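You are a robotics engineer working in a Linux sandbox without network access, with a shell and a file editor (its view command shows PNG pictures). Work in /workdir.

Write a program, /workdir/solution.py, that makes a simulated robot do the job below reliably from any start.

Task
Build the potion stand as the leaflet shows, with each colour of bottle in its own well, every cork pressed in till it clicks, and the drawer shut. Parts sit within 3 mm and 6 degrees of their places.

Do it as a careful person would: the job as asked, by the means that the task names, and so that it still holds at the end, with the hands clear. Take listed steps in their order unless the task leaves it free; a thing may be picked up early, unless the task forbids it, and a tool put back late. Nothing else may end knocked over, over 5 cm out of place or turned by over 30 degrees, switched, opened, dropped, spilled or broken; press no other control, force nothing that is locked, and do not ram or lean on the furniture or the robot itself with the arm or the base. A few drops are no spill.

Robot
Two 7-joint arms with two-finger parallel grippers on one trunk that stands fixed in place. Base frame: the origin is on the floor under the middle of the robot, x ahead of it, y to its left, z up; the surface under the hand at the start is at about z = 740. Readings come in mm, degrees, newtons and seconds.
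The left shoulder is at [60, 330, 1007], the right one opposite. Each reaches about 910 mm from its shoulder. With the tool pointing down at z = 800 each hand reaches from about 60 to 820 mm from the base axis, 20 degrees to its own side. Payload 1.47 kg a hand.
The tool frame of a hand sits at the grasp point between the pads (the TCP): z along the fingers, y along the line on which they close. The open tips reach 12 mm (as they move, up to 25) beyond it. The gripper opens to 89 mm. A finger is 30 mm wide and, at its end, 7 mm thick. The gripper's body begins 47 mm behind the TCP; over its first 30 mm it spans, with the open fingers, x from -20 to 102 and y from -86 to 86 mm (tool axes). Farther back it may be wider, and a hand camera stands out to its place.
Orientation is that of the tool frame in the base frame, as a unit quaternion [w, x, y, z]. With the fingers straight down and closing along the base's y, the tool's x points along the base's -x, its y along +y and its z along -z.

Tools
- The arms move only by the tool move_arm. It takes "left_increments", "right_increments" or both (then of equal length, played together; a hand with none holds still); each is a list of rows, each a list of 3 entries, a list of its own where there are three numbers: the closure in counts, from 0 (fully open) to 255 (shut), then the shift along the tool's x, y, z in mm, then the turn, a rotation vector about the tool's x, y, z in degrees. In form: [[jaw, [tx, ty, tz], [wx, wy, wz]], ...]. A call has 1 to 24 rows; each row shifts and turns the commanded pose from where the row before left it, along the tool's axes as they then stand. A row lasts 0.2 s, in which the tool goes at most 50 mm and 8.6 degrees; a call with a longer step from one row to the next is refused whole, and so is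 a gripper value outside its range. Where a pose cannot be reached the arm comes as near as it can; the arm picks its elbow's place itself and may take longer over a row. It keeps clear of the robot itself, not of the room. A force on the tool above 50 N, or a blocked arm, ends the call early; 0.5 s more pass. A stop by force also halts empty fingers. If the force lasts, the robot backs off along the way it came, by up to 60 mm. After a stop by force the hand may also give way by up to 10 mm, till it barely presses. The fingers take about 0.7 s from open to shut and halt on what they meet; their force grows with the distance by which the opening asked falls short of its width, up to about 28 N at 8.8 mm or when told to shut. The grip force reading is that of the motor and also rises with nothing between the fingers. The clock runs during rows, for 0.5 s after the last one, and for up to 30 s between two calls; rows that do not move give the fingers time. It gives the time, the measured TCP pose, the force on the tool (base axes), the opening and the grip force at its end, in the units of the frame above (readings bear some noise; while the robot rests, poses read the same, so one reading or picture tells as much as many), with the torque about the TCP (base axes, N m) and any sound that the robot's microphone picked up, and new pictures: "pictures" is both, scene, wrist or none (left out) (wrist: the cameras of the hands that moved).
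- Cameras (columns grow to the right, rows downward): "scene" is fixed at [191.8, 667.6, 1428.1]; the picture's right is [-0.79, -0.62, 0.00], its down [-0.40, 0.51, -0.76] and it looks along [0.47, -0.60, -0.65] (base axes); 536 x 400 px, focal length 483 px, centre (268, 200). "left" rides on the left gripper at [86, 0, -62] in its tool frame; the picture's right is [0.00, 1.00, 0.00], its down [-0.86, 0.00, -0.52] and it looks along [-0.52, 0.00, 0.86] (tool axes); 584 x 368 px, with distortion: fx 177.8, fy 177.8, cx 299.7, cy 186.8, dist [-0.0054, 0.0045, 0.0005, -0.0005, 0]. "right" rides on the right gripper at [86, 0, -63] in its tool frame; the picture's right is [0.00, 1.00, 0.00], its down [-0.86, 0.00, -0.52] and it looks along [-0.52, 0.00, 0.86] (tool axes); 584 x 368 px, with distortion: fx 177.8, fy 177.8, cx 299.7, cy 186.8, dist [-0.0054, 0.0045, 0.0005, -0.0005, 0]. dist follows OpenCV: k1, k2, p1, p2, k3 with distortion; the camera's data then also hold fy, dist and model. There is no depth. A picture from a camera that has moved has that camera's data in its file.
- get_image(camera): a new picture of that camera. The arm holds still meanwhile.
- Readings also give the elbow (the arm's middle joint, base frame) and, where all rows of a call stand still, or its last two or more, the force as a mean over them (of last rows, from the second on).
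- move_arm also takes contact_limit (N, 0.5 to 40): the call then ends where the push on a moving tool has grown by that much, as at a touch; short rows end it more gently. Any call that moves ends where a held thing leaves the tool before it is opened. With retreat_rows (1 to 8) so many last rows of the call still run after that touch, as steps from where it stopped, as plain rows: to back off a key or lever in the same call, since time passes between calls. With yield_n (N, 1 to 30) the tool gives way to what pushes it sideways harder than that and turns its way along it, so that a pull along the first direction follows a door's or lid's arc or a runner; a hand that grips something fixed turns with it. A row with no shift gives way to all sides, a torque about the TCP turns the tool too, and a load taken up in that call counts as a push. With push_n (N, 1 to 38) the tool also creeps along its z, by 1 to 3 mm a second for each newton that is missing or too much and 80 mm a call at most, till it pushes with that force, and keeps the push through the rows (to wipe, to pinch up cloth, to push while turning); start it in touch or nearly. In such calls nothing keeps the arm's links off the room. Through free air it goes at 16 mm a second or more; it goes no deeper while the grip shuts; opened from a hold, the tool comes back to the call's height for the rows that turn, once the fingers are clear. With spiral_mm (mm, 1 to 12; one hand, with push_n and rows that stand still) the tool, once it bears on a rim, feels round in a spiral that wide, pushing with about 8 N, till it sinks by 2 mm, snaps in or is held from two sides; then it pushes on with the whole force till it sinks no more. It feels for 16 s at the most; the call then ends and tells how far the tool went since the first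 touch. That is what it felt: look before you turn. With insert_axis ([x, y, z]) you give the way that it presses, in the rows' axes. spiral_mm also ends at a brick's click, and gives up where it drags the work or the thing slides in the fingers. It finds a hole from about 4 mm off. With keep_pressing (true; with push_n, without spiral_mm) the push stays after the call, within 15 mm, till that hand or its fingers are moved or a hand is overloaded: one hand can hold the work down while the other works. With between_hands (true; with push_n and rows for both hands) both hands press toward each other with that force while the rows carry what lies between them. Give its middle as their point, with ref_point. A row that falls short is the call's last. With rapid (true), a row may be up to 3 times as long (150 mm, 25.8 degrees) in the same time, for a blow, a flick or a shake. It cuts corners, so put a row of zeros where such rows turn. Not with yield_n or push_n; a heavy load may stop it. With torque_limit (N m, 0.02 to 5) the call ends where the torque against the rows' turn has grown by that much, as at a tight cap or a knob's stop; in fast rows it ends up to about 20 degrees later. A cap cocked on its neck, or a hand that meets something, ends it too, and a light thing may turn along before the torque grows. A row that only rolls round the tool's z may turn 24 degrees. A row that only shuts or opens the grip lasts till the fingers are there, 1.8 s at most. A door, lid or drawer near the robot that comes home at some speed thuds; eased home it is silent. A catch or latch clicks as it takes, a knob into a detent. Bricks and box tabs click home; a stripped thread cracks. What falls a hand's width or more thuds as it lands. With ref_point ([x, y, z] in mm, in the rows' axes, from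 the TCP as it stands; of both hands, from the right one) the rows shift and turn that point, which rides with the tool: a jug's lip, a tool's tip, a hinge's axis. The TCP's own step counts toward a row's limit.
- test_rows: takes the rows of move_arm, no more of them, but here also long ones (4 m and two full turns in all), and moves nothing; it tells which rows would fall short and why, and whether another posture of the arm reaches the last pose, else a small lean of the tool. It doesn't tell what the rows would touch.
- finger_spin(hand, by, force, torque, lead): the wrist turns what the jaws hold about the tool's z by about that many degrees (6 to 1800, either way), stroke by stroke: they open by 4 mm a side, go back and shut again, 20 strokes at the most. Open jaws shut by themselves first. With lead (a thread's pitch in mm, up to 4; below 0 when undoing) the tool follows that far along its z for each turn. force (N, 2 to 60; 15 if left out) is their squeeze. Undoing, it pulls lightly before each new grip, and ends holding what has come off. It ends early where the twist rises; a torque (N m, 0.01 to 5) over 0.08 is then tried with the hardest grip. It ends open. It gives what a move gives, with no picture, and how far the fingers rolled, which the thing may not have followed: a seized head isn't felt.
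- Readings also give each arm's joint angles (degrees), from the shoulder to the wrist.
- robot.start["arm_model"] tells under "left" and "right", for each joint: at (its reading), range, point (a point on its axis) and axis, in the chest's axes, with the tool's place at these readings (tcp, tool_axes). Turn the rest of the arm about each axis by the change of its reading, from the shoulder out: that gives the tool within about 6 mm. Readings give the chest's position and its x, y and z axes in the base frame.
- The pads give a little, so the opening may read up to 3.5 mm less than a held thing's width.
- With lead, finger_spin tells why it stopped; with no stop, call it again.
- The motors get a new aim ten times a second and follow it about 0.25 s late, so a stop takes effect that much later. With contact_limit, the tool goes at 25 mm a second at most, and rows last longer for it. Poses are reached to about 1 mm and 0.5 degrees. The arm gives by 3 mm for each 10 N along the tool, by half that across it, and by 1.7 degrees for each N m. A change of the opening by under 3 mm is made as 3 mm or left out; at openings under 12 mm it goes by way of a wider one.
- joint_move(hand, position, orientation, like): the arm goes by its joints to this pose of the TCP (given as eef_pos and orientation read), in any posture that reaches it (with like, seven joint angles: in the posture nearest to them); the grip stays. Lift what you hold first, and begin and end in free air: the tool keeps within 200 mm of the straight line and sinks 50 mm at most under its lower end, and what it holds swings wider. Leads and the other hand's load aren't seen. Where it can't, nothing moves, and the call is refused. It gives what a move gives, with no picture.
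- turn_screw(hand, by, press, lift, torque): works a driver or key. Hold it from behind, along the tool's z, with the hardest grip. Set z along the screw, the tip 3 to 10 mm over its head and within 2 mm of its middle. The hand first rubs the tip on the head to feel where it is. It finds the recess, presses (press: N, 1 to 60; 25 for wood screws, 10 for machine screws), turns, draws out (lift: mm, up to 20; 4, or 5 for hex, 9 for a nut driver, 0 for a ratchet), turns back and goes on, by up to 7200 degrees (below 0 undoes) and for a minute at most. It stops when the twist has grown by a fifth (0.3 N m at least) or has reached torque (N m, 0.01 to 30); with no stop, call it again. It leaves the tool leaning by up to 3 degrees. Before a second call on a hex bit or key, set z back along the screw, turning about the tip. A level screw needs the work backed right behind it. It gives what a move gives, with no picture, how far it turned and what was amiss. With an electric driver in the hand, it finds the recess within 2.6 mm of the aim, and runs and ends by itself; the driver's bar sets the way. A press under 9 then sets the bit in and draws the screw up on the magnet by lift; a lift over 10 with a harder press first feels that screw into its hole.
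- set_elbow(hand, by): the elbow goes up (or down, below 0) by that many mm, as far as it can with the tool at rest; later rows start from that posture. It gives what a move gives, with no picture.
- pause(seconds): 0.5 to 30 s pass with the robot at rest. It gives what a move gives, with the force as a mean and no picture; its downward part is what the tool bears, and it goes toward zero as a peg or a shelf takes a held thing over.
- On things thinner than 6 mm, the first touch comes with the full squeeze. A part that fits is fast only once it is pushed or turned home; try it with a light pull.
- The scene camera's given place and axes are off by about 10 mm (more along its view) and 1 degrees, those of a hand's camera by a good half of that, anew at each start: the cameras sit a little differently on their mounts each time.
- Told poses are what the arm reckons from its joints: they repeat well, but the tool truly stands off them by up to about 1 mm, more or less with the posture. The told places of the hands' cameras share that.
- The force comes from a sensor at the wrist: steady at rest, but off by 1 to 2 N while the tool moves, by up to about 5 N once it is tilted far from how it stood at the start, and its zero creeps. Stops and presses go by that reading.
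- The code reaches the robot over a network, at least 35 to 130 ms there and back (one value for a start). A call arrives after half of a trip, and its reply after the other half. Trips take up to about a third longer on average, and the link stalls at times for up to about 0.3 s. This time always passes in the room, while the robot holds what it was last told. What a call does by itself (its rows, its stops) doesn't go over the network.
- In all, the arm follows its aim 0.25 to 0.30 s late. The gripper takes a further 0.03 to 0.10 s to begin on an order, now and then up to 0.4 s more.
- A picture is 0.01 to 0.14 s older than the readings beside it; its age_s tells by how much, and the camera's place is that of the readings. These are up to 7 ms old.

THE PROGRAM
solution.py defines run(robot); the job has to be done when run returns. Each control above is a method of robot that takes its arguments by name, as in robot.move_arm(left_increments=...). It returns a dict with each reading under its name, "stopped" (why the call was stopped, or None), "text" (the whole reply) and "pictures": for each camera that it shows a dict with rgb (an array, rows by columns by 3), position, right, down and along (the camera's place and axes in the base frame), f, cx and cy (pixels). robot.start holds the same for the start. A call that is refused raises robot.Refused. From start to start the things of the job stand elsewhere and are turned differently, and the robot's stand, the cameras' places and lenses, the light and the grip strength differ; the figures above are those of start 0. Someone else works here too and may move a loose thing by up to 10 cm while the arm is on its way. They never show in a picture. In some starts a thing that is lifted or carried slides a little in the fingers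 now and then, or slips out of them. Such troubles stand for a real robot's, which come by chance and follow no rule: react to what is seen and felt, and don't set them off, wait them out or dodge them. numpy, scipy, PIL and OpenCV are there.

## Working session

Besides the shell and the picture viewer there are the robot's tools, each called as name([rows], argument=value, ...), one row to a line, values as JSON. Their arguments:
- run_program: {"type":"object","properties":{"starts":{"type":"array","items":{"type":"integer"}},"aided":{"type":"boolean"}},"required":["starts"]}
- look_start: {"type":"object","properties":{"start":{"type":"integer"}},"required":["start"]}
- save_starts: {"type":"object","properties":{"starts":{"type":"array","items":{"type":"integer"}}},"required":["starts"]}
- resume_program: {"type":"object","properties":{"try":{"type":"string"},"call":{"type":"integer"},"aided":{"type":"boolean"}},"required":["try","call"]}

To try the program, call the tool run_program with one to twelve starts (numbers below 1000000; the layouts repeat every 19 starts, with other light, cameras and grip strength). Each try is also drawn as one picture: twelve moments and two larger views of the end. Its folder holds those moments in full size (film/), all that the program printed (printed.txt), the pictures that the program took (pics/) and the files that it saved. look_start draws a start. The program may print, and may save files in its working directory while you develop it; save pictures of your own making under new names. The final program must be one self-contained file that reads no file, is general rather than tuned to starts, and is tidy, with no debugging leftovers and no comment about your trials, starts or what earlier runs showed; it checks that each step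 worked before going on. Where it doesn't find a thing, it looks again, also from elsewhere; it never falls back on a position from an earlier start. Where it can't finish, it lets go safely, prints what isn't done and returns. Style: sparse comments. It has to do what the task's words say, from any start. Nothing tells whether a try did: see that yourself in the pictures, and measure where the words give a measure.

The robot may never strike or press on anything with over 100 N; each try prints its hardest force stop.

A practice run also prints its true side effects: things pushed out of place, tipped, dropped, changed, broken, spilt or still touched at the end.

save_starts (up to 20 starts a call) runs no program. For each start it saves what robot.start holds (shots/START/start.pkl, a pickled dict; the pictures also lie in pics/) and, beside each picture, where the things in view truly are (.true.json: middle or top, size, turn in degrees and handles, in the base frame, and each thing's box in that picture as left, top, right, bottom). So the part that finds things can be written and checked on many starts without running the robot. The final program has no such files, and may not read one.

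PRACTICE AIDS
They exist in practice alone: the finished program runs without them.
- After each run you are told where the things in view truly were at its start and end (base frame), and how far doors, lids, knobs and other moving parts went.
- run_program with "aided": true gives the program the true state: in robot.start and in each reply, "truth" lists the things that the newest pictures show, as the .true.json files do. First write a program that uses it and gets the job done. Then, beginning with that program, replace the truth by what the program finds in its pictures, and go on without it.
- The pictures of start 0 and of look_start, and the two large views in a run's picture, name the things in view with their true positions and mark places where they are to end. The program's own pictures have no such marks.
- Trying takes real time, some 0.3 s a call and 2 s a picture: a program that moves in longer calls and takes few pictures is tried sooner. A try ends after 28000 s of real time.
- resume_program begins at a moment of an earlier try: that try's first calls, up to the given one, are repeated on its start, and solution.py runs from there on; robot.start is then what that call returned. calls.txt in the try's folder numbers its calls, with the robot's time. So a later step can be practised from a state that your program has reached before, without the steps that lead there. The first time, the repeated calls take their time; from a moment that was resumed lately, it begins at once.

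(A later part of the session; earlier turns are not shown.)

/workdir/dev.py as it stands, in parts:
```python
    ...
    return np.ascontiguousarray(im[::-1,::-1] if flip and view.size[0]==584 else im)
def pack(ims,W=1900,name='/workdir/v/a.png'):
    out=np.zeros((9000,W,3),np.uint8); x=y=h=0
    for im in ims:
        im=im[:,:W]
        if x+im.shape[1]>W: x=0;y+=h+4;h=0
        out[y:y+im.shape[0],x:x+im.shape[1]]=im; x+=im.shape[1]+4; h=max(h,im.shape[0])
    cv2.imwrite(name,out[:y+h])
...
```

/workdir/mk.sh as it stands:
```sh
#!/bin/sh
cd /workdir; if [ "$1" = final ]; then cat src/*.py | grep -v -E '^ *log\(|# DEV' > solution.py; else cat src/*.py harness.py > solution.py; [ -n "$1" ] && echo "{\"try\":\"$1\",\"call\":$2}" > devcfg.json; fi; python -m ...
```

```bash
cd /workdir; ./mk.sh final; cp solution.py /tmp/final_061.py; cp -r src /tmp/src_061; wc solution.py; awk 'length>120' solution.py; python unused.py; grep -n -E "open\(.*['\"]|pickle|truth|log\(|DEV|tell\(|sound\(|_tb|import " solution.py | head -20; echo; grep -n "#" solution.py; sed -n 1,150p solution.py
```

```text
  2482  16281 129226 solution.py
undefined set()
1:from contextlib import suppress
2:from functools import cache, cached_property
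3:from itertools import islice, product
5:import cv2
6:import numpy as np
7:from scipy.spatial.transform import Rotation
1163:    light = np.log((np.maximum(rgb, 0) + 6) / (white + 6))
1202:                hue = np.log((rgb[:, ::2] + 6) / (rgb[:, 1:2] + 6))
1247:                odd = np.linalg.norm(np.log((top + 6) / (plain + 6.0)), axis=2)

10:# ---------------------------------------------------------------- frames
79:# ---------------------------------------------------------------- arm kinematics
151:# ---------------------------------------------------------------- solids
295:# ---------------------------------------------------------------- pictures
427:# ---------------------------------------------------------------- fitting shapes to pictures
523:# ---------------------------------------------------------------- the kit and the gripper, in mm
524:# Each part's frame is upright as in the finished stand: x to the back, y to the left.
667:# ---------------------------------------------------------------- the hands
834:# ---------------------------------------------------------------- the work place, and moving about in it
1101:# ---------------------------------------------------------------- finding things
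1481:# ---------------------------------------------------------------- choosing grips
1687:# ---------------------------------------------------------------- the job
1801:    # -------------------------------------------------------------- looking
1982:    # -------------------------------------------------------------- planning
2081:    # -------------------------------------------------------------- handling
2327:    # -------------------------------------------------------------- the steps
from contextlib import suppress
from functools import cache, cached_property
from itertools import islice, product

import cv2
import numpy as np
from scipy.spatial.transform import Rotation


# ---------------------------------------------------------------- frames

UP = np.array([0.0, 0.0, 1.0])


def turn(axis, degrees):
    v = np.eye(3)["xyz".index(axis)] if isinstance(axis, str) else np.asarray(axis, float)
    return Rotation.from_rotvec(v * np.radians(degrees)).as_matrix()


def frame(p=(0, 0, 0), R=None):
    T = np.eye(4)
    T[:3, 3] = p
    if R is not None:
        T[:3, :3] = R
    return T


def shift(x=0.0, y=0.0, z=0.0):
    return frame((x, y, z))


def moved(T, by):
    return frame(by) @ T


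def spin(axis, degrees):
    return frame(R=turn(axis, degrees))


def inv(T):
    return frame(-T[:3, :3].T @ T[:3, 3], T[:3, :3].T)


def carry(T, P):
    return np.asarray(P, float) @ T[:3, :3].T + T[:3, 3]


def twist(x):
    return frame(x[:3], Rotation.from_rotvec(np.radians(x[3:6])).as_matrix())


def untwist(T):
    return np.r_[T[:3, 3], np.degrees(Rotation.from_matrix(T[:3, :3]).as_rotvec())]


def gap(A, B):
    d = untwist(inv(A) @ B)
    return np.linalg.norm(d[:3]), np.linalg.norm(d[3:])


def blend(A, B, t):
    return A @ twist(untwist(inv(A) @ B) * t)


def unit(v):
    v = np.asarray(v, float)
    return v / np.maximum(np.linalg.norm(v, axis=-1, keepdims=True), 1e-9)


def yaw_of(T):
    return np.degrees(np.arctan2(T[1, 0], T[0, 0]))


def aim(heading=0.0, pitch=0.0, roll=0.0):
    """Tool pointing down, its camera looking along heading, the fingers swung forward by pitch."""
    return spin("z", heading) @ spin("y", -pitch) @ spin("x", roll) @ np.diag([-1.0, 1, -1, 1])


# ---------------------------------------------------------------- arm kinematics

class Chain:
    def __init__(self, start, side):
        m = start["arm_model"][side]
        chest = frame(start["chest position"], np.array(start["chest axes"]).T)
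        self.zero = np.array(m["at"])
        self.low, self.high = np.array(m["range"]).T
        self.points = carry(chest, m["point"])
        self.axes = unit(np.array(m["axis"]) @ chest[:3, :3].T)
        self.tool = chest @ frame(m["tcp"], Rotation.from_matrix(np.array(m["tool_axes"]).T).as_matrix())
        self.cross = [np.cross(np.eye(3), a) for a in self.axes]

    def forward(self, q):
        """Tool poses, joint points and joint axes for rows of joint angles."""
        angle = np.radians(np.atleast_2d(q) - self.zero)[..., None, None]
        R, p = np.eye(3)[None], np.zeros((len(angle), 3))
        points, axes = np.empty((2, len(angle), 7, 3))
        for j, K in enumerate(self.cross):
            points[:, j], axes[:, j] = R @ self.points[j] + p, R @ self.axes[j]
            R = R @ (np.eye(3) + np.sin(angle[:, j]) * K + (1 - np.cos(angle[:, j])) * (K @ K))
            p = points[:, j] - R @ self.points[j]
        T = np.tile(np.eye(4), (len(angle), 1, 1))
        T[:, :3, :3], T[:, :3, 3] = R @ self.tool[:3, :3], R @ self.tool[:3, 3] + p
        return T, points, axes

    def solve(self, goal, q, rounds=40, upright=0.0, margin=6.0):
        """Damped least squares from the seeds q; upright draws the elbow to the top."""
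        q = np.array(np.atleast_2d(q), float)
        goal = np.broadcast_to(goal, (len(q), 4, 4))
        low, high = self.low + margin, self.high - margin
        for k in range(rounds + 1):
            T, points, axes = self.forward(q)
            spun = Rotation.from_matrix(goal[:, :3, :3] @ T[:, :3, :3].transpose(0, 2, 1)).as_rotvec()
            e = np.c_[(goal[:, :3, 3] - T[:, :3, 3]) / 300, spun]
            miss = np.linalg.norm(e, axis=1)
            if k == rounds or (not upright and miss.max() < 1e-3):
                return q, miss < 4e-3
            J = np.concatenate([np.cross(axes, T[:, None, :3, 3] - points) / 300, axes], 2)
            e *= np.minimum(1, 0.5 / np.maximum(miss, 1e-9))[:, None]
            want = np.zeros_like(q)
            if k < rounds - 6:
                want[:, 2] = -upright * np.radians(q[:, 2])
            for _ in range(2):
                rest = e - np.einsum("nji,nj->ni", J, want)
                normal = J.transpose(0, 2, 1) @ J + (1e-4 + 0.02 * np.minimum(miss, 0.5))[:, None, None] * np.eye(6)
                step = want + (J @ np.linalg.solve(normal, rest[..., None]))[..., 0]
                stuck = ((q <= low) & (step < 0)) | ((q >= high) & (step > 0))
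                if not stuck.any():
                    break
                J, want = J * ~stuck[..., None], want * ~stuck
            q = np.clip(q + np.degrees(step), low, high)

    def postures(self, goal):
        """Joint angles that reach goal, the most natural first."""
        d = goal[:3, 3] - 200 * goal[:3, 2] - self.points[0]
        bearing = np.degrees(np.arctan2(d[1], d[0])) * self.axes[0, 2]
        seeds = [[bearing, 5, 0, 100, j5, j6, j7] for j7 in (-150, -50, 50, 150)
                 for j5, j6 in ((0, 80), (70, 70), (-70, 70), (0, -40))]
        q, ok = self.solve(goal, seeds, upright=0.5)
        q = q[ok]
        q = q[np.argsort(self.strain(q))]
        keep = [i for i in range(len(q)) if i == 0 or np.abs(q[:i] - q[i]).max(1).min() > 15]
        return q[keep]

    def strain(self, q):
        q = np.atleast_2d(q)
        near_limit = np.maximum(0, 20 - np.minimum(q - self.low, self.high - q)).sum(1)
        straight = np.maximum(0, 35 - q[:, 3]) + np.maximum(0, 20 - np.abs(q[:, 5]))
        return np.abs(q[:, 2]) / 30 + np.abs(q[:, 4]) / 120 + (near_limit + straight) / 15
```

```bash
cd /workdir; cat src/60_world.py src/72_hunt.py | grep -v -E '^ *log\('
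```

```text
# ---------------------------------------------------------------- the work place, and moving about in it

LIFTS = ((0, 0, 0), (0, 0, 50), (0, 0, 110), (-70, 0, 60), (-40, 0, 180), (-110, 0, 250))


def patch(x, y, step, z=0.0):
    """A level grid of points."""
    lines = [np.linspace(a, b, int((b - a) / step) + 1) for a, b in (x, y)]
    return np.stack(np.meshgrid(*lines, [z], indexing="ij"), -1).reshape(-1, 3)


class Thing:
    """A part; its seat is its pose in the finished stand, where it mates with its hosts over some depth."""

    def __init__(self, name, shape, tint=None, seat=np.eye(4), hosts=(), depth=0.0):
        self.name, self.shape, self.tint = name, shape, tint
        self.seat, self.hosts, self.depth = seat, hosts, depth
        self.pose, self.lost, self.placed, self.done = None, True, False, False
        self.tries, self.moves, self.vantages = 0, 0, []

    def boxes(self):
        return placed(self.shape.boxes, self.pose)

    def seated(self):
        return self.hosts[0].pose @ inv(self.hosts[0].seat) @ self.seat

    def lost_at_seat(self):
        ready = self.hosts and self.hosts[0].done
        return self.lost and ready and self.pose is not None and gap(self.pose, self.seated())[0] < 90


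class World:
    def __init__(self, robot):
        self.robot = robot
        self.left, self.right = self.hands = Hand(robot, "left"), Hand(robot, "right")
        self.board = Thing("board", BOARD)
        self.things, self.doubted = [self.board], []

    def other(self, hand):
        return self.right if hand is self.left else self.left

    def height(self, p):
        """The height of the mat or the table under a point."""
        x, y, _ = carry(inv(self.board.pose), p)
        (x0, x1), (y0, y1) = MAT_SPAN
        return self.board.pose[2, 3] - (0 if x0 < x < x1 and y0 < y < y1 else MAT_THICKNESS)

    def doubts(self, pose):
        """How often something was thought to be at this place, and then wasn't seen or felt there."""
        return sum(gap(T, pose)[0] < 8 for T in self.doubted)

    def headroom(self):
        """How high something may stand that isn't known of."""
        return max([32] + [np.ptp(corners(t.shape.boxes)[:, 2]) for t in self.things[1:] if t.lost])

    def suspect(self):
        """The room of the parts that may have dropped into their seats."""
        return joined(*[grown(placed(t.shape.boxes, t.seated()), 12) for t in self.things if t.lost_at_seat()])

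    def solids(self, ignore=()):
        return joined(*[t.boxes() for t in self.things if not t.lost and t not in ignore])

    def nudgeable(self, thing):
        """The loose corks that a bigger thing may have pushed aside in falling."""
        return [t for t in self.things if t.shape is CORK and thing.shape is not CORK and not t.placed and not t.lost]

    def obstacles(self, ignore=()):
        ground = joined(box(*MAT_SPAN, (-50, 0)), box(span(0, 1500), span(0, 1500), (-300, -MAT_THICKNESS)))
        return joined(self.solids(ignore), placed(ground, self.board.pose))

    @staticmethod
    def clearance(hand, q, boxes, obstacles, poses=None):
        """The least gap between obstacles and an arm that carries these boxes through rows of joint angles."""
        poses = hand.chain.forward(q)[0] if poses is None else poses
        (centres, radii), obstacles = hand.links(q), joined(obstacles, hand.body)
        arm = (point_gaps(centres[:, 4:].reshape(-1, 3), obstacles).min(1).reshape(len(centres), -1) - radii[4:]).min()
        return min(arm - 8, box_gap(joined(*[placed(boxes, T) for T in poses]), obstacles))

    @staticmethod
    def straight(hand, q, start, goal, boxes, obstacles, margin):
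        """The joint angles at the end of a straight move, or None if it is blocked or out of reach."""
        distance, angle = gap(start, goal)
        poses = np.array([blend(start, goal, t) for t in np.linspace(0, 1, int(max(distance / 12, angle / 5)) + 2)])
        Q, ok = hand.chain.solve(poses, np.tile(q, (len(poses), 1)), margin=4)
        smooth = ok.all() and np.abs(np.diff(Q, axis=0)).max() < 14 and hand.chain.strain(Q).max() < 6
        return Q[-1] if smooth and World.clearance(hand, Q, boxes, obstacles, poses) >= margin else None

    @staticmethod
    def swings(hand, q0, q1):
        """A move by the joints, cut into short legs: on a long one the arm picks its own way."""
        Q = np.linspace(q0, q1, int(np.abs(q1 - q0).max() / 50) + 2)[1:]
        return list(zip(hand.chain.forward(Q)[0], Q))

    def roam(self, hand, ends, boxes, obstacles):
        """Joint angles from one end to the other, through two random trees; None if these don't meet.

        The hand strays from the box between its ends only as far as it has to."""
        rng = np.random.default_rng(len(hand.failures))
        rooms = np.array([self.clearance(hand, q, boxes, obstacles) - 1 for q in ends])
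        low, high = np.sort(hand.chain.forward(ends)[0][:, :3, 3], axis=0)

        def reach(a, b):
            for Q in np.linspace(a, b, 3 * int(np.abs(b - a).max() / 7 + 1) + 1)[1:].reshape(-1, 3, 7):
                wanted = min(18, (rooms + 0.5 * np.abs(Q[:, None] - ends).max(2).min(0)).min())
                poses = hand.chain.forward(Q)[0]
                strayed = np.maximum(low - poses[:, :3, 3], poses[:, :3, 3] - high).max()
                if strayed > 60 + 2 * k or self.clearance(hand, Q, boxes, obstacles, poses) < wanted:
                    break
                a = Q[-1]
            return a

        trees = [[[q]] for q in ends]
        for k in range(400):
            noise = rng.normal(size=7) * (30, 25, 12, 20, 35, 35, 40) * min(1, 0.3 + k / 150)
            target = ends[0] + rng.random() * (ends[1] - ends[0]) + noise
            target = np.clip(target, hand.chain.low + 12, hand.chain.high - 12)
            for tree in trees[::1 if k % 2 else -1]:
                branch = min(tree, key=lambda b: np.linalg.norm(b[-1] - target))
                target = reach(branch[-1], target)
                tree.append(branch + [target])
            rest, path = trees[0][-1] + trees[1][-1][::-1], [ends[0]]
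            if np.allclose(trees[0][-1][-1], trees[1][-1][-1]):
                while len(rest) > 1:
                    cuts = (i for i in range(len(rest) - 1, 1, -1) if np.allclose(reach(rest[0], rest[i]), rest[i]))
                    rest = rest[next(cuts, 1):]
                    path.append(rest[0])
                return path
        return None

    def route(self, hand, goal, q, roaming=True):
        """Legs to a pose, or None; straight ones have no joint angles."""
        firm, boxes = hand.loaded(), hand.loaded(hand.pose, goal)
        obstacles = joined(self.obstacles([hand.load]), grown(self.other(hand).solid(), 4))
        ends = [(hand.pose, hand.q), (goal, q)]
        margins = [min(4, self.clearance(hand, at, firm, obstacles, [T]) - 0.5) for T, at in ends]
        if margins[1] < -4:
            return None
        wary = joined(obstacles, self.suspect())
        if gap(hand.pose, goal)[0] < 150 and np.abs(q - hand.q).max() < 30:
            if self.straight(hand, hand.q, hand.pose, goal, boxes, wary, min(margins)) is not None:
                return [(goal, None)]

        @cache
        def raised(end, lift):
            (T, at), carried = ends[end], boxes if lift[0] else firm
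            return self.straight(hand, at, T, moved(T, lift), carried, obstacles, margins[end]) if any(lift) else at

        def legs(a, path, b):
            middle = [leg for p, r in zip(path, path[1:]) for leg in self.swings(hand, p, r)][:-1]
            up, down = [(moved(hand.pose, a), None)] * any(a), [(goal, None)] * any(b)
            return up + middle + [(moved(goal, b), path[-1])] + down

        wary = joined(wary, box(span(0, 900), span(0, 900), (-50, self.headroom()), self.board.pose))
        for a, b in sorted(product(LIFTS, LIFTS), key=lambda p: np.abs(p).sum()):
            p, r = raised(0, a), raised(1, b)
            if p is not None and r is not None:
                if self.clearance(hand, np.linspace(p, r, int(np.abs(r - p).max() / 3) + 2), boxes, wary) >= 18:
                    return legs(a, [p, r], b)
        a, b = (LIFTS[bool(self.clearance(hand, at, boxes, wary) < 20 and raised(end, LIFTS[1]) is not None)]
                for end, (_, at) in enumerate(ends))
        stops = np.array([raised(0, a), raised(1, b)])
        heeded = wary if self.clearance(hand, stops, boxes, wary) > 4 else obstacles
        path = roaming and self.roam(hand, stops, boxes, heeded)
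        return legs(a, path, b) if path else None

    def travel(self, hand, goal, q, may_park=True):
        legs = self.route(hand, goal, q, not may_park)
        for movers in ([self.other(hand)], [hand, self.other(hand)]) if may_park else ():
            if legs is None:
                self.park(*movers)
                legs = self.route(hand, goal, q)
        if legs is None:
            raise Trouble(f"no clear way for the {hand.side} hand")
        for pose, at in legs:
            hand.go(pose) if at is None else hand.swing(pose, at)
        if at is not None:
            hand.call("pause", seconds=0.5)

    def make_room(self, hand, q):
        """Parks the other arm if it is near this one at any of these rows of joint angles."""
        other = self.other(hand)
        if self.clearance(hand, np.array(q), hand.loaded(), other.solid()) < 12:
            self.park(other)

    def park(self, *hands):
        """Takes hands to their own sides, out of each other's way, if there is a way."""
        for hand in hands:
            x, y, z = hand.chain.points[0]
            place = shift(x + 170, y * 1.7, z + 80)
            options = [(place @ aim(a), q) for a in range(0, 360, 45) for q in hand.chain.postures(place @ aim(a))[:1]]
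            if gap(hand.pose, place)[0] > 10:
                pose, q = min(options, key=lambda o: hand.chain.strain(o[1]) + np.abs(o[1] - hand.q).max() / 200)
                with suppress(Trouble):
                    self.travel(hand, pose, q, may_park=False)

    def lens(self, hand, pose, other_q=None):
        blockers = joined(hand.own_blockers(pose), self.other(hand).solid(other_q))
        return Lens(hand.picture, pose @ hand.camera, hand.mount, blockers)

    def view(self, hand, picture):
        return View(picture, hand.mount, joined(hand.own_blockers(hand.pose), grown(self.other(hand).solid(), 1)))

    def look(self, hand):
        """A new view from a hand; the mat in it tells what white looks like."""
        view = self.view(hand, hand.snapshot())
        P = carry(self.board.pose, patch((-190, 110), span(0, 350), 20))
        u, v = np.rint(view.project(P[view.shows(P + UP, self.solids())])).astype(int).T
        if hand.white is None or len(u) > 150:
            hand.white = np.median(view.image[v, u] if len(u) > 20 else view.image.reshape(-1, 3), 0)
        view.white = hand.white
        return view

    def reachable(self, hand, pose, margin=20.0, obstacles=None):
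        """Joint angles for an empty hand at a pose, clear of everything; else None."""
        obstacles = joined(self.obstacles() if obstacles is None else obstacles, self.suspect())
        if box_gap(placed(hand.boxes(), pose), obstacles) >= margin:
            for q in hand.chain.postures(pose)[:3]:
                if hand.chain.strain(q) < 4 and self.clearance(hand, q, hand.boxes(), obstacles) >= margin:
                    return q
        return None

    @staticmethod
    def viewpoints(hand, point, obstacles, margin):
        """Poses within reach from which a hand's camera has a point in the free part of its picture."""
        poses = [frame(point) @ aim(heading, slope) @ spin("z", roll) @ shift(z=-distance) @ spin("y", aside)
                 @ frame(-hand.camera[:3, 3]) for heading, slope, roll, distance, aside in
                 product(range(0, 360, 24), (35, 55, 72), (0, 90, 180, 270), (140, 185, 250), (0, 22))]
        return [T for T in poses if 280 < np.linalg.norm(carry(T, (0, 0, -279)) - hand.chain.points[0]) < 690
                and T[2, 2] < -0.2 and box_gap(placed(hand.boxes(), T), obstacles, margin) >= margin]

    def survey(self, points, times=2.0):
        """Yields views from above till each of these points on the table has been seen well enough."""
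        low, high = points.min(0), points.max(0)
        places = patch((low[0] - 40, high[0]), (low[1], high[1]), 75, self.board.pose[2, 3])
        options, lowest = [], max(150, self.headroom() + 48)
        for hand, p, height, swung in product(self.hands, places, (lowest, lowest + 65), (-60, 0, 60)):
            x, y, _ = p - hand.chain.points[0]
            pose = frame(p + height * UP) @ aim(np.degrees(np.arctan2(y, x)) + swung, -8)
            across = -p[1] * np.sign(hand.chain.points[0, 1])
            if 280 < np.hypot(x, y) < 720 and across < 110 and box_gap(placed(hand.boxes(), pose), self.solids()) > 20:
                lens = Lens(hand.picture, pose @ hand.camera, hand.mount, hand.own_blockers(pose))
                eye = lens.pose[:3, 3]
                near = np.clip((400 - np.linalg.norm(points - eye, axis=1)) / 160, 0, 1)
                near[near > 0] *= lens.shows(points[near > 0] + 8 * UP, self.solids(), 12)
                options.append((hand, pose, eye, near))
        need, hand = np.full(len(points), times), None

        def gain(option):
            return np.minimum(option[3], need).mean() * (1 if option[0] is hand else 0.6)

        while options and need.mean() > 0.03 * times:
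            options.sort(key=gain)
            if gain(options[-1]) < 0.012:
                break
            mover, pose, eye, near = options.pop()
            q = self.reachable(mover, pose)
            if q is not None:
                if hand not in (None, mover):
                    self.park(hand)
                hand = mover
                with suppress(Trouble):
                    self.travel(hand, pose, q)
                    need = np.maximum(need - near, 0)
                    options = [o for o in options if np.linalg.norm(o[2] - eye) > 70]
                    yield self.look(hand)


class Hunt:
    """Finds a thing that may lie anyhow, or on other things: random poses climb on its colour and its edges."""

    def __init__(self, world, views, thing):
        self.world, self.views, self.thing, self.rng = world, views, thing, np.random.default_rng(len(views))
        self.others = world.solids([thing])
        self.middle = thing.shape.filling.mean(0)
        self.body, self.hull = thing.shape.filling[:24] - self.middle, corners(thing.shape.boxes) - self.middle
        pick = self.rng.permutation(len(thing.shape.samples))[:400 if thing.shape in ROUND else 130]
        self.samples = thing.shape.samples[pick] - np.outer((1, 0, 0, 0), self.middle)
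        self.creases = thing.shape.styles[pick, 0] == 0
        self.clues = [self.clue(view) for view in views]

    def clue(self, view):
        """In cells of 4 pixels: how deep the view goes, and how much more like the thing it is than expected."""
        v, u = np.mgrid[1.5:view.size[1]:4, 1.5:view.size[0]:4]
        eye, rays = view.pose[:3, 3], view.rays(np.c_[u.ravel(), v.ravel()])
        depth, mat = (first_hit(eye, rays, boxes).reshape(u.shape) for boxes in
                      (joined(view.blockers, self.others), box(*MAT_SPAN, (-1, 0), self.world.board.pose)))
        like = cv2.resize(np.float32(likeness(view.image, view.white, self.thing.tint)), u.shape[::-1],
                          interpolation=cv2.INTER_AREA)
        return view, depth, like - (mat >= depth) * np.quantile(like[mat >= depth], 0.7)

    def tinted(self, P):
        total = 0.0
        for view, depth, like in self.clues:
            C = carry(inv(view.pose), P)
            cell, shown = self.cells(view, view.pixels(C), C, depth)
            total = total + np.where(shown, like[cell[0] // 4, cell[1] // 4], 0.15)
        return total / len(self.clues)

    @staticmethod
    def cells(view, uv, C, depth):
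        u, v = np.moveaxis(np.clip(uv + 0.5, 0, view.size - 1).astype(int), -1, 0)
        inside = (u > 0) & (v > 0) & (u < view.size[0] - 1) & (v < view.size[1] - 1)
        return (v, u), inside & (C[..., 2] > 20) & (C[..., 2] < depth[v // 4, u // 4] + 3)

    def score(self, R, p, count):
        """For the middle at p; count is how many edge samples are used."""
        if len(p) > 1500:
            return np.concatenate([self.score(R[i:i + 1500], p[i:i + 1500], count) for i in range(0, len(p), 1500)])
        S, match, seen = self.samples[:count], 0.0, 0.15 * count * len(self.views)
        for view, depth, _ in self.clues if count else ():
            T = inv(view.pose)
            axes, origin = (T[:3, :3] @ R).transpose(0, 2, 1), carry(T, p)[:, None]
            C = S[:, 0] @ axes + origin
            uv = view.pixels(C)
            along = view.pixels(C + S[:, 1] @ axes) - uv
            eye = -(axes * origin).sum(2)
            first, second = (eye @ S[:, k].T > (S[:, k] * S[:, 0]).sum(1) for k in (2, 3))
            cell, shown = self.cells(view, uv, C, depth)
            shown &= (first ^ second) | (first & self.creases[:count])
            direction = (np.rint(np.arctan2(along[..., 1], along[..., 0]) * 8 / np.pi).astype(int) + 4) % 8
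            match = match + (view.nearness[direction, cell[0], cell[1]] * shown).sum(1, dtype=float)
            seen = seen + shown.sum(1)
        low = (R[:, 2] @ self.hull.T).min(1) + p[:, 2] - self.world.board.pose[2, 3]
        colour = self.tinted(self.body @ R.transpose(0, 2, 1) + p[:, None]).mean(1)
        return match / (seen + 1e-9) + 0.4 * colour + np.minimum(low + 8, 0) / 50 - np.maximum(low - 20, 0) / 800

    def guesses(self, centre, half, n):
        """Turned as it was last or as it can rest, give or take a tilt, or anyhow; placed where its colour shows."""
        rng, ground = self.rng, self.world.board.pose[2, 3]
        P = np.vstack([patch(span(centre[0], half), span(centre[1], half), 5, ground + z) for z in range(0, 110, 6)])
        weight = np.maximum(self.tinted(P), 0.05) ** 4 * np.exp((ground - P[:, 2]) / 40)
        p = P[rng.choice(len(P), n, p=weight / weight.sum())] + rng.normal(size=(n, 3)) * 4
        rests = rng.choice(RESTS[self.thing.shape] + [np.eye(4)], n)[:, :3, :3]
        R = Rotation.from_rotvec(rng.uniform(0, 2 * np.pi, (n, 1)) * UP).as_matrix() @ rests
        if self.thing.pose is not None:
            R[::5] = self.thing.pose[:3, :3]
        return Rotation.from_rotvec(rng.normal(size=(n, 3)) * rng.choice((0.08, 0.2, 0.7), (n, 1))).as_matrix() @ R, p

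    def climb(self, R, p, reach, count):
        """Each pose takes the best of some random steps, turning about some point of the thing."""
        k, size = 24, np.linalg.norm(self.hull, axis=1).max()
        steps = self.rng.normal(size=(len(p), k, 2, 3)) * reach * (self.rng.random((len(p), k, 2, 3)) < 0.5)
        steps[:, 0] = 0
        turns = Rotation.from_rotvec(steps[:, :, 0].reshape(-1, 3) * 1.5 / size).as_matrix()
        S = R[:, None] @ turns.reshape(-1, k, 3, 3)
        pivots = self.samples[self.rng.integers(0, len(self.samples), (len(p), k)), 0, :, None]
        q = p[:, None] + ((R[:, None] - S) @ pivots + R[:, None] @ steps[:, :, 1, :, None])[..., 0]
        score = self.score(S.reshape(-1, 3, 3), q.reshape(-1, 3), count).reshape(-1, k)
        best = np.arange(len(p)), score.argmax(1)
        return S[best], q[best], score[best]

    def merit(self, fit):
        """How much speaks for a fit; only the colour of the drawer's knob tells its front from its back."""
        boxes, evidence = placed(fit.shape.boxes, fit.pose), (fit.support - 0.45) * fit.seen
        if fit.shape is DRAWER:
            knob = boxes[-1:, 3]
            for view in self.views:
                if view.shows(knob, joined(self.others, boxes[:-4]))[0]:
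                    u, v = np.rint(view.project(knob[0])).astype(int)
                    evidence += 60 * (likeness(view.image[v - 1:v + 2, u - 1:u + 2], view.white, BRASS).mean() - 0.25)
        firm = self.world.obstacles([self.thing, self.world.board, *self.world.nudgeable(self.thing)])
        in_slots = min(self.thing.depth, 12) * (fit.pose[2, 2] > 0.95)
        if not self.levels(fit) and box_gap(boxes, self.others) > 4:
            evidence = min(evidence, evidence / 2)
        return evidence if max(box_gap(placed(boxes, shift(z=k)), firm) for k in (0, in_slots)) > -3.5 else -np.inf

    def fitted(self, pose):
        fit = Fit(self.thing.shape, pose, [3, 3, 3, 4, 4, 4], frame(carry(pose, self.middle)))
        Problem(self.views, [fit], grown(self.others, 1), steady=True).solve()
        return fit

    def levels(self, fit):
        """The poses in which the thing would rest on the bench that are near a fit."""
        feet = [(fit.pose @ inv(rest), rest) for rest in resting(self.thing)]
        return [shift(*T[:2, 3], self.world.height(T[:3, 3])) @ spin("z", yaw_of(T)) @ rest for T, rest in feet
                if T[2, 2] > 0.975 and abs(T[2, 3] - self.world.height(T[:3, 3])) < 8]

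    def levelled(self, fit):
        """A fit laid level on the bench, if it nearly lies so and looks about as good then."""
        for pose in self.levels(fit):
            new = Fit(fit.shape, pose, [3, 3, 0.2, 0.05, 0.05, 4], frame(carry(pose, self.middle)))
            Problem(self.views, [new], grown(self.others, 1), steady=True).solve()
            allowed = min(-3.1, box_gap(fit.boxes(), self.others) - 1)
            if new.support > fit.support - 0.06 and box_gap(new.boxes(), self.others) > allowed:
                return new
        return fit

    def run(self, centre, half):
        R, p = self.guesses(centre, half, 60000)
        for count, keep, crowd in (0, 20000, 1000), (len(self.samples) // 3, 600, 25):
            order = np.argsort(-self.score(R, p, count))
            cells = p[order] // 30 @ (1e4, 1e2, 1)
            best = order[np.sort(np.concatenate([np.nonzero(cells == c)[0][:crowd] for c in np.unique(cells)]))[:keep]]
            R, p = R[best], p[best]
        for keep, reach, share in (240, 6, 3), (100, 4.5, 2), (50, 4, 1), (24, 3, 1), (8, 1.5, 1):
            for _ in range(1200 // len(p) + 1 if len(p) > 100 else 8):
                R, p, score = self.climb(R, p, reach, len(self.samples) // share)
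            order = np.argsort(-score)
            R, p = R[order], p[order]
            close = (np.linalg.norm(p - p[:, None], axis=2) < 5) & (np.einsum("aij,bij->ab", R, R) > 2.97)
            best = np.nonzero(~np.tril(close, -1).any(1))[0][:keep]
            R, p = R[best], p[best]
        best = max([self.fitted(frame(b, a) @ frame(-self.middle)) for a, b in zip(R, p)], key=self.merit)
        centre = frame((0, 0, self.middle[2] + (self.hull[:, 2].min() + self.hull[:, 2].max()) / 2))
        flips = [best.pose @ centre @ spin(axis, 180) @ inv(centre) for axis in "xyz"]
        best = max([best, *map(self.fitted, flips + [best.pose])], key=self.merit)
        near = self.thing.pose is not None and np.linalg.norm((best.pose - self.thing.pose)[:2, 3]) < 110
        needed = np.interp(best.support * near, (0.6, 0.72), (0.4, 0.13)) * np.ptp(self.hull, axis=0).max()
        return self.levelled(best) if best.support > 0.57 and self.merit(best) > needed else None
```

run_program(starts=[158,159,160,161,162,163,164,165])

```text
start 158: the program ran to its end; ended at 1295 s after 867 calls; force stops 0; side effects: none; picture: runs/061_start158/film.png
truly, at the start (base frame, mm): potion stand base middle [611.0, -65.0, 757.0], turned -91.0 degrees; stepped side middle [643.0, 70.0, 830.0], turned -1.0 degrees; stepped side middle [639.0, -200.0, 830.0], turned -1.0 degrees; three-well shelf middle [462.0, -323.0, 760.0], turned -91.0 degrees; two-well shelf middle [537.0, -324.0, 760.0], turned -91.0 degrees; potions sign middle [687.0, -321.0, 766.0], turned -91.0 degrees; herb drawer middle [433.0, -61.0, 762.0], turned 127.0 degrees; potion bottle middle [563.0, 325.0, 752.0], turned 1.0 degrees; potion bottle middle [691.0, 108.0, 769.0],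 turned 143.0 degrees; potion bottle middle [745.0, 179.0, 769.0], turned 17.0 degrees; potion bottle middle [546.0, 186.0, 769.0], turned 16.0 degrees; potion bottle middle [675.0, 284.0, 769.0], turned 76.0 degrees; cork middle [541.0, 58.0, 753.0], turned -156.0 degrees; cork middle [432.0, 50.0, 753.0], turned 15.0 degrees; cork middle [398.0, 295.0, 747.0], turned -160.0 degrees; cork middle [608.0, 274.0, 753.0], turned -37.0 degrees
truly, at the end (base frame, mm): potion stand base middle [613.0, -64.0, 757.0], turned -91.0 degrees; stepped side middle [615.0, -2.0, 836.0], turned -1.0 degrees; stepped side middle [613.0, -126.0, 836.0], turned -1.0 degrees; three-well shelf middle [586.0, -64.0, 799.0], turned -91.0 degrees; two-well shelf middle [628.0, -64.0, 839.0], turned -91.0 degrees; potions sign middle [656.0, -65.0, 917.0], turned -91.0 degrees; herb drawer middle [579.0, -64.0, 776.0], turned -91.0 degrees; potion bottle middle [587.0, -27.0, 821.0], turned -53.0 degrees; potion bottle middle [586.0, -64.0, 821.0], turned 180.0 degrees; potion bottle middle [586.0, -100.0, 821.0], turned 74.0 degrees; potion bottle middle [629.0, -44.0, 861.0], turned -34.0 degrees; potion bottle middle [628.0, -84.0, 861.0], turned 33.0 degrees; cork middle [586.0, -100.0, 847.0], turned 164.0 degrees; cork middle [586.0, -64.0, 847.0], turned 170.0 degrees; cork middle [587.0, -27.0, 847.0], turned 43.0 degrees; cork middle [628.0, -84.0, 887.0], turned 170.0 degrees
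the cork of the pink bottle lies otherwise than was thought
The potion stand is built.

start 159: the program ran to its end; ended at 1155 s after 832 calls; force stops 0; side effects: none; picture: runs/061_start159/film.png
truly, at the start (base frame, mm): potion stand base middle [664.0, -57.0, 757.0], turned -91.0 degrees; stepped side middle [697.0, 77.0, 830.0], turned -1.0 degrees; stepped side middle [690.0, -193.0, 830.0], turned -1.0 degrees; three-well shelf middle [512.0, -313.0, 760.0], turned -91.0 degrees; two-well shelf middle [587.0, -315.0, 760.0], turned -91.0 degrees; potions sign middle [737.0, -314.0, 766.0], turned -91.0 degrees; herb drawer middle [662.0, -312.0, 762.0], turned -91.0 degrees; potion bottle middle [622.0, 156.0, 769.0], turned 142.0 degrees; potion bottle middle [793.0, 270.0, 769.0], turned -11.0 degrees; potion bottle middle [526.0, 128.0, 769.0], turned -114.0 degrees; potion bottle middle [519.0, 332.0, 751.0], turned -4.0 degrees; potion bottle middle [734.0, 278.0, 769.0], turned -57.0 degrees; cork middle [433.0, 231.0, 747.0], turned 154.0 degrees; cork middle [753.0, 43.0, 753.0], turned -28.0 degrees; cork middle [606.0, 79.0, 753.0], turned -146.0 degrees; cork middle [742.0, 141.0, 753.0], turned -2.0 degrees
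truly, at the end (base frame, mm): potion stand base middle [666.0, -56.0, 757.0], turned -92.0 degrees; stepped side middle [668.0, 6.0, 836.0], turned -2.0 degrees; stepped side middle [664.0, -118.0, 836.0], turned -2.0 degrees; three-well shelf middle [638.0, -55.0, 799.0], turned -92.0 degrees; two-well shelf middle [680.0, -56.0, 839.0], turned -92.0 degrees; potions sign middle [709.0, -57.0, 917.0], turned -92.0 degrees; herb drawer middle [632.0, -55.0, 776.0], turned -91.0 degrees; potion bottle middle [640.0, -19.0, 821.0], turned 173.0 degrees; potion bottle middle [639.0, -55.0, 821.0], turned -33.0 degrees; potion bottle middle [638.0, -90.0, 821.0], turned -160.0 degrees; potion bottle middle [681.0, -36.0, 861.0], turned -108.0 degrees; potion bottle middle [679.0, -76.0, 861.0], turned -36.0 degrees; cork middle [681.0, -36.0, 887.0], turned 159.0 degrees; cork middle [639.0, -55.0, 847.0], turned -167.0 degrees; cork middle [638.0, -90.0, 847.0], turned 165.0 degrees; cork middle [640.0, -19.0, 847.0], turned 106.0 degrees
The potion stand is built.

start 160: the program ran to its end; ended at 1308 s after 908 calls; force stops 0; side effects: none; picture: runs/061_start160/film.png
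truly, at the start (base frame, mm): potion stand base middle [440.0, -63.0, 757.0], turned -89.0 degrees; stepped side middle [468.0, 72.0, 830.0], turned 1.0 degrees; stepped side middle [472.0, -198.0, 830.0], turned 1.0 degrees; three-well shelf middle [299.0, -325.0, 760.0], turned -89.0 degrees; two-well shelf middle [374.0, -324.0, 760.0], turned -89.0 degrees; potions sign middle [524.0, -317.0, 766.0], turned -89.0 degrees; herb drawer middle [308.0, -152.0, 762.0], turned 84.0 degrees; potion bottle middle [291.0, 129.0, 769.0], turned 177.0 degrees; potion bottle middle [477.0, 198.0, 769.0], turned 114.0 degrees; potion bottle middle [254.0, 324.0, 751.0], turned -180.0 degrees; potion bottle middle [242.0, 137.0, 769.0], turned 68.0 degrees; potion bottle middle [354.0, 312.0, 763.0], turned 180.0 degrees; cork middle [372.0, 48.0, 753.0], turned -95.0 degrees; cork middle [406.0, 226.0, 753.0], turned 163.0 degrees; cork middle [528.0, 260.0, 753.0], turned -41.0 degrees; cork middle [485.0, 275.0, 753.0], turned -89.0 degrees
truly, at the end (base frame, mm): potion stand base middle [441.0, -63.0, 757.0], turned -89.0 degrees; stepped side middle [440.0, 0.0, 836.0], turned 1.0 degrees; stepped side middle [442.0, -124.0, 836.0], turned 1.0 degrees; three-well shelf middle [414.0, -62.0, 799.0], turned -89.0 degrees; two-well shelf middle [456.0, -62.0, 839.0], turned -89.0 degrees; potions sign middle [484.0, -62.0, 917.0], turned -89.0 degrees; herb drawer middle [407.0, -62.0, 776.0], turned -89.0 degrees; potion bottle middle [414.0, -26.0, 821.0], turned 18.0 degrees; potion bottle middle [414.0, -62.0, 821.0], turned -127.0 degrees; potion bottle middle [415.0, -98.0, 821.0], turned 69.0 degrees; potion bottle middle [456.0, -41.0, 861.0], turned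 -68.0 degrees; potion bottle middle [456.0, -82.0, 861.0], turned 3.0 degrees; cork middle [414.0, -62.0, 847.0], turned -169.0 degrees; cork middle [456.0, -41.0, 887.0], turned -173.0 degrees; cork middle [414.0, -26.0, 847.0], turned -144.0 degrees; cork middle [456.0, -82.0, 887.0], turned 170.0 degrees
The potion stand is built.

start 161: the program ran to its end; ended at 1532 s after 1060 calls; force stops 0; side effects: none; picture: runs/061_start161/film.png
truly, at the start (base frame, mm): potion stand base middle [495.0, -17.0, 757.0], turned -90.0 degrees; stepped side middle [524.0, 118.0, 830.0], turned 0.0 degrees; stepped side middle [525.0, -152.0, 830.0], turned 0.0 degrees; three-well shelf middle [351.0, -278.0, 760.0], turned -90.0 degrees; two-well shelf middle [426.0, -278.0, 760.0], turned -90.0 degrees; potions sign middle [576.0, -272.0, 766.0], turned -90.0 degrees; herb drawer middle [501.0, -272.0, 762.0], turned -90.0 degrees; potion bottle middle [648.0, 222.0, 769.0], turned 20.0 degrees; potion bottle middle [471.0, 309.0, 769.0], turned 60.0 degrees; potion bottle middle [567.0, 294.0, 769.0], turned -143.0 degrees; potion bottle middle [486.0, 224.0, 769.0], turned 166.0 degrees; potion bottle middle [305.0, 315.0, 769.0], turned -166.0 degrees; cork middle [540.0, 364.0, 747.0], turned 60.0 degrees; cork middle [448.0, 131.0, 753.0], turned 14.0 degrees; cork middle [563.0, 147.0, 753.0], turned -158.0 degrees; cork middle [336.0, 186.0, 753.0], turned 159.0 degrees
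truly, at the end (base frame, mm): potion stand base middle [497.0, -17.0, 757.0], turned -90.0 degrees; stepped side middle [497.0, 45.0, 836.0], turned 0.0 degrees; stepped side middle [497.0, -79.0, 836.0], turned 0.0 degrees; three-well shelf middle [469.0, -17.0, 799.0], turned -90.0 degrees; two-well shelf middle [511.0, -16.0, 839.0], turned -90.0 degrees; potions sign middle [539.0, -17.0, 917.0], turned -90.0 degrees; herb drawer middle [463.0, -17.0, 776.0], turned -90.0 degrees; potion bottle middle [468.0, 19.0, 821.0], turned 63.0 degrees; potion bottle middle [469.0, -17.0, 821.0], turned -179.0 degrees; potion bottle middle [469.0, -53.0, 821.0], turned -24.0 degrees; potion bottle middle [511.0, 3.0, 861.0], turned -78.0 degrees; potion bottle middle [511.0, -36.0, 861.0], turned 92.0 degrees; cork middle [511.0, -36.0, 887.0], turned -154.0 degrees; cork middle [468.0, 19.0, 847.0], turned -170.0 degrees; cork middle [469.0, -53.0, 847.0], turned -58.0 degrees; cork middle [511.0, 3.0, 887.0], turned -175.0 degrees
the cork of the green bottle isn't where it was
the cork of the blue bottle isn't where it was
the cork of the blue bottle isn't where it was
The potion stand is built.

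start 162: the program ran to its end; ended at 1401 s after 1002 calls; force stops 0; side effects: none; picture: runs/061_start162/film.png
truly, at the start (base frame, mm): potion stand base middle [556.0, 30.0, 757.0], turned -89.0 degrees; stepped side middle [583.0, 165.0, 830.0], turned 1.0 degrees; stepped side middle [588.0, -105.0, 830.0], turned 1.0 degrees; three-well shelf middle [416.0, -233.0, 760.0], turned -89.0 degrees; two-well shelf middle [491.0, -232.0, 760.0], turned -89.0 degrees; potions sign middle [641.0, -224.0, 766.0], turned -89.0 degrees; herb drawer middle [566.0, -225.0, 762.0], turned -89.0 degrees; potion bottle middle [587.0, 372.0, 769.0], turned -11.0 degrees; potion bottle middle [645.0, 271.0, 769.0], turned 101.0 degrees; potion bottle middle [317.0, 255.0, 751.0], turned 92.0 degrees; potion bottle middle [573.0, 206.0, 769.0], turned -154.0 degrees; potion bottle middle [677.0, 312.0, 769.0], turned 167.0 degrees; cork middle [351.0, 295.0, 753.0], turned -83.0 degrees; cork middle [444.0, 176.0, 753.0], turned 26.0 degrees; cork middle [539.0, 373.0, 753.0], turned -73.0 degrees; cork middle [608.0, 314.0, 753.0], turned -48.0 degrees
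truly, at the end (base frame, mm): potion stand base middle [557.0, 29.0, 757.0], turned -89.0 degrees; stepped side middle [556.0, 91.0, 836.0], turned 1.0 degrees; stepped side middle [559.0, -33.0, 836.0], turned 1.0 degrees; three-well shelf middle [530.0, 28.0, 799.0], turned -89.0 degrees; two-well shelf middle [571.0, 29.0, 839.0], turned -89.0 degrees; potions sign middle [600.0, 30.0, 917.0], turned -89.0 degrees; herb drawer middle [523.0, 28.0, 776.0], turned -89.0 degrees; potion bottle middle [530.0, 64.0, 821.0], turned -90.0 degrees; potion bottle middle [530.0, 28.0, 821.0], turned 117.0 degrees; potion bottle middle [531.0, -7.0, 821.0], turned -25.0 degrees; potion bottle middle [570.0, 49.0, 861.0], turned -74.0 degrees; potion bottle middle [572.0, 9.0, 861.0], turned -119.0 degrees; cork middle [570.0, 49.0, 887.0], turned -143.0 degrees; cork middle [572.0, 9.0, 887.0], turned -174.0 degrees; cork middle [530.0, 28.0, 847.0], turned -141.0 degrees; cork middle [530.0, 64.0, 847.0], turned -52.0 degrees
the cork of the red bottle doesn't sit right
the cork of the blue bottle has shifted too far in the fingers
The potion stand is built.

start 163: the program ran to its end; ended at 1231 s after 875 calls; force stops 0; side effects: none; picture: runs/061_start163/film.png
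truly, at the start (base frame, mm): potion stand base middle [490.0, -7.0, 757.0], turned -90.0 degrees; stepped side middle [520.0, 128.0, 830.0], turned 0.0 degrees; stepped side middle [520.0, -142.0, 830.0], turned 0.0 degrees; three-well shelf middle [345.0, -267.0, 760.0], turned -90.0 degrees; two-well shelf middle [420.0, -267.0, 760.0], turned -90.0 degrees; potions sign middle [570.0, -262.0, 766.0], turned -90.0 degrees; herb drawer middle [658.0, -295.0, 762.0], turned 163.0 degrees; potion bottle middle [298.0, 392.0, 751.0], turned -180.0 degrees; potion bottle middle [522.0, 262.0, 769.0], turned -119.0 degrees; potion bottle middle [504.0, 324.0, 769.0], turned 167.0 degrees; potion bottle middle [434.0, 380.0, 751.0], turned 5.0 degrees; potion bottle middle [401.0, 207.0, 769.0], turned -144.0 degrees; cork middle [363.0, 344.0, 753.0], turned 158.0 degrees; cork middle [431.0, 295.0, 753.0], turned 36.0 degrees; cork middle [451.0, 192.0, 753.0], turned -151.0 degrees; cork middle [554.0, 303.0, 753.0], turned 27.0 degrees
truly, at the end (base frame, mm): potion stand base middle [492.0, -7.0, 757.0], turned -90.0 degrees; stepped side middle [493.0, 55.0, 836.0], turned 0.0 degrees; stepped side middle [492.0, -69.0, 836.0], turned 0.0 degrees; three-well shelf middle [465.0, -6.0, 799.0], turned -90.0 degrees; two-well shelf middle [507.0, -7.0, 839.0], turned -90.0 degrees; potions sign middle [535.0, -7.0, 917.0], turned -90.0 degrees; herb drawer middle [458.0, -6.0, 776.0], turned -90.0 degrees; potion bottle middle [466.0, 29.0, 821.0], turned 113.0 degrees; potion bottle middle [466.0, -6.0, 821.0], turned -23.0 degrees; potion bottle middle [465.0, -42.0, 821.0], turned -67.0 degrees; potion bottle middle [508.0, 13.0, 861.0], turned -141.0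 degrees; potion bottle middle [508.0, -27.0, 861.0], turned 58.0 degrees; cork middle [465.0, -42.0, 847.0], turned -171.0 degrees; cork middle [466.0, -6.0, 847.0], turned -170.0 degrees; cork middle [466.0, 29.0, 847.0], turned 147.0 degrees; cork middle [508.0, -27.0, 887.0], turned -145.0 degrees
The potion stand is built.

start 164: the program ran to its end; ended at 1338 s after 894 calls; force stops 0; side effects: none; picture: runs/061_start164/film.png
truly, at the start (base frame, mm): potion stand base middle [625.0, -13.0, 757.0], turned -88.0 degrees; stepped side middle [651.0, 123.0, 830.0], turned 2.0 degrees; stepped side middle [660.0, -147.0, 830.0], turned 2.0 degrees; three-well shelf middle [489.0, -278.0, 760.0], turned -88.0 degrees; two-well shelf middle [564.0, -275.0, 760.0], turned -88.0 degrees; potions sign middle [714.0, -265.0, 766.0], turned -88.0 degrees; herb drawer middle [639.0, -268.0, 762.0], turned -88.0 degrees; potion bottle middle [545.0, 151.0, 769.0], turned 117.0 degrees; potion bottle middle [767.0, 254.0, 769.0], turned 0.0 degrees; potion bottle middle [485.0, 184.0, 769.0], turned -69.0 degrees; potion bottle middle [380.0, 316.0, 752.0], turned 87.0 degrees; potion bottle middle [495.0, 329.0, 769.0], turned -176.0 degrees; cork middle [428.0, 133.0, 753.0], turned -74.0 degrees; cork middle [503.0, 264.0, 753.0], turned -11.0 degrees; cork middle [545.0, 312.0, 754.0], turned -83.0 degrees; cork middle [464.0, 258.0, 753.0], turned -35.0 degrees
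truly, at the end (base frame, mm): potion stand base middle [628.0, -13.0, 757.0], turned -88.0 degrees; stepped side middle [626.0, 49.0, 836.0], turned 2.0 degrees; stepped side middle [630.0, -75.0, 836.0], turned 2.0 degrees; three-well shelf middle [601.0, -14.0, 799.0], turned -88.0 degrees; two-well shelf middle [643.0, -13.0, 839.0], turned -88.0 degrees; potions sign middle [671.0, -12.0, 917.0], turned -88.0 degrees; herb drawer middle [594.0, -14.0, 776.0], turned -88.0 degrees; potion bottle middle [600.0, 22.0, 821.0], turned -180.0 degrees; potion bottle middle [601.0, -14.0, 821.0], turned 2.0 degrees; potion bottle middle [602.0, -50.0, 821.0], turned -48.0 degrees; potion bottle middle [642.0, 8.0, 861.0], turned -9.0 degrees; potion bottle middle [644.0, -33.0, 861.0], turned -75.0 degrees; cork middle [644.0, -33.0, 887.0], turned 175.0 degrees; cork middle [601.0, -14.0, 847.0], turned 163.0 degrees; cork middle [600.0, 22.0, 847.0], turned -146.0 degrees; cork middle [642.0, 8.0, 887.0], turned 138.0 degrees
the cork of the blue bottle has shifted too far in the fingers
The potion stand is built.

start 165: the program ran to its end; ended at 1343 s after 927 calls; force stops 0; side effects: none; picture: runs/061_start165/film.png
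truly, at the start (base frame, mm): potion stand base middle [490.0, -7.0, 757.0], turned -90.0 degrees; stepped side middle [520.0, 128.0, 830.0], turned 0.0 degrees; stepped side middle [520.0, -142.0, 830.0], turned 0.0 degrees; three-well shelf middle [345.0, -267.0, 760.0], turned -90.0 degrees; two-well shelf middle [420.0, -267.0, 760.0], turned -90.0 degrees; potions sign middle [570.0, -262.0, 766.0], turned -90.0 degrees; herb drawer middle [495.0, -262.0, 762.0], turned -90.0 degrees; potion bottle middle [466.0, 213.0, 769.0], turned -132.0 degrees; potion bottle middle [265.0, 113.0, 752.0], turned 91.0 degrees; potion bottle middle [491.0, 337.0, 769.0], turned -17.0 degrees; potion bottle middle [627.0, 258.0, 769.0], turned -75.0 degrees; potion bottle middle [410.0, 205.0, 769.0], turned 45.0 degrees; cork middle [580.0, 212.0, 753.0], turned 14.0 degrees; cork middle [628.0, 370.0, 748.0], turned 151.0 degrees; cork middle [260.0, 149.0, 747.0], turned -18.0 degrees; cork middle [366.0, 339.0, 753.0], turned 19.0 degrees
truly, at the end (base frame, mm): potion stand base middle [491.0, -7.0, 757.0], turned -90.0 degrees; stepped side middle [491.0, 55.0, 836.0], turned 0.0 degrees; stepped side middle [492.0, -69.0, 836.0], turned 0.0 degrees; three-well shelf middle [464.0, -7.0, 799.0], turned -90.0 degrees; two-well shelf middle [506.0, -7.0, 839.0], turned -90.0 degrees; potions sign middle [534.0, -7.0, 917.0], turned -90.0 degrees; herb drawer middle [457.0, -7.0, 776.0], turned -90.0 degrees; potion bottle middle [465.0, 29.0, 821.0], turned 126.0 degrees; potion bottle middle [464.0, -6.0, 821.0], turned -73.0 degrees; potion bottle middle [465.0, -42.0, 821.0], turned -75.0 degrees; potion bottle middle [506.0, 13.0, 861.0], turned -54.0 degrees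; potion bottle middle [506.0, -26.0, 861.0], turned -111.0 degrees; cork middle [506.0, 13.0, 887.0], turned 177.0 degrees; cork middle [506.0, -26.0, 887.0], turned -140.0 degrees; cork middle [464.0, -6.0, 847.0], turned 5.0 degrees; cork middle [465.0, 29.0, 847.0], turned -146.0 degrees
the yellow bottle isn't where it was
The potion stand is built.
```

```bash
cd /workdir; ls runs/061_start158 runs/061_start158/film; ls runs/061_start158/pics | tail -4; head -3 runs/061_start158/calls.txt; for d in runs/061_*; do echo $d $(grep -c -i -E "snap" $d/calls.txt); done; ls t1*.py | xargs grep -l "film" 
```

```text
runs/061_start158:
calls.txt
film
film.png
pics
printed.txt
solution.py

runs/061_start158/film:
00_0s.png
01_42s.png
02_90s.png
03_126s.png
04_213s.png
05_296s.png
06_457s.png
07_628s.png
08_776s.png
09_908s.png
10_1119s.png
11_1295s.png
901_left.json
901_left.png
902_right.json
902_right.png
1 1.5 s move_arm
2 1.6 s get_image
3 2.9 s move_arm
runs/061_start158 0
runs/061_start159 0
runs/061_start160 0
runs/061_start161 0
runs/061_start162 0
runs/061_start163 0
runs/061_start164 0
runs/061_start165 0
```

```bash
cd /workdir; cat > ends.py <<'E'
import sys,glob,cv2,numpy as np,re
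ims=[]
for d in sorted(glob.glob(f'/workdir/runs/{sys.argv[1]}_*')):
    im=cv2.imread(sorted(glob.glob(d+'/film/*.png'))[-1]); 
    hsv=cv2.cvtColor(im,cv2.COLOR_BGR2HSV).astype(int)
    m=((hsv[...,0]>100)&(hsv[...,0]<125)&(hsv[...,1]>130)&(hsv[...,2]>70))|((hsv[...,0]>150)&(hsv[...,0]<172)&(hsv[...,1]>100)&(hsv[...,2]>110))
    v,u=np.nonzero(m); k=im.shape[1]/536; cu,cv_=int(np.median(u)),int(np.median(v)); r=int(55*k)
    im=cv2.copyMakeBorder(im,r,r,r,r,0)[cv_-int(8*k):cv_+2*r-int(8*k),cu:cu+2*r]
    im=cv2.resize(im,(440,440),interpolation=cv2.INTER_CUBIC); cv2.putText(im,d[-3:],(4,20),0,.7,(0,0,255),2); ims.append(im)
while len(ims)%4: ims.append(ims[0]*0)
cv2.imwrite('/workdir/v/a.png',np.vstack([np.hstack(ims[i:i+4]) for i in range(0,len(ims),4)]))
E
python ends.py 061
```

```text
numpy/_core/fromnumeric.py:3860: RuntimeWarning: Mean of empty slice.
  return _methods._mean(a, axis=axis, dtype=dtype,
numpy/_core/_methods.py:144: RuntimeWarning: invalid value encountered in scalar divide
  ret = ret.dtype.type(ret / rcount)
Traceback (most recent call last):
  File "/workdir/ends.py", line 7, in <module>
    v,u=np.nonzero(m); k=im.shape[1]/536; cu,cv_=int(np.median(u)),int(np.median(v)); r=int(55*k)
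                                                 ~~~^^^^^^^^^^^^^^
ValueError: cannot convert float NaN to integer
```

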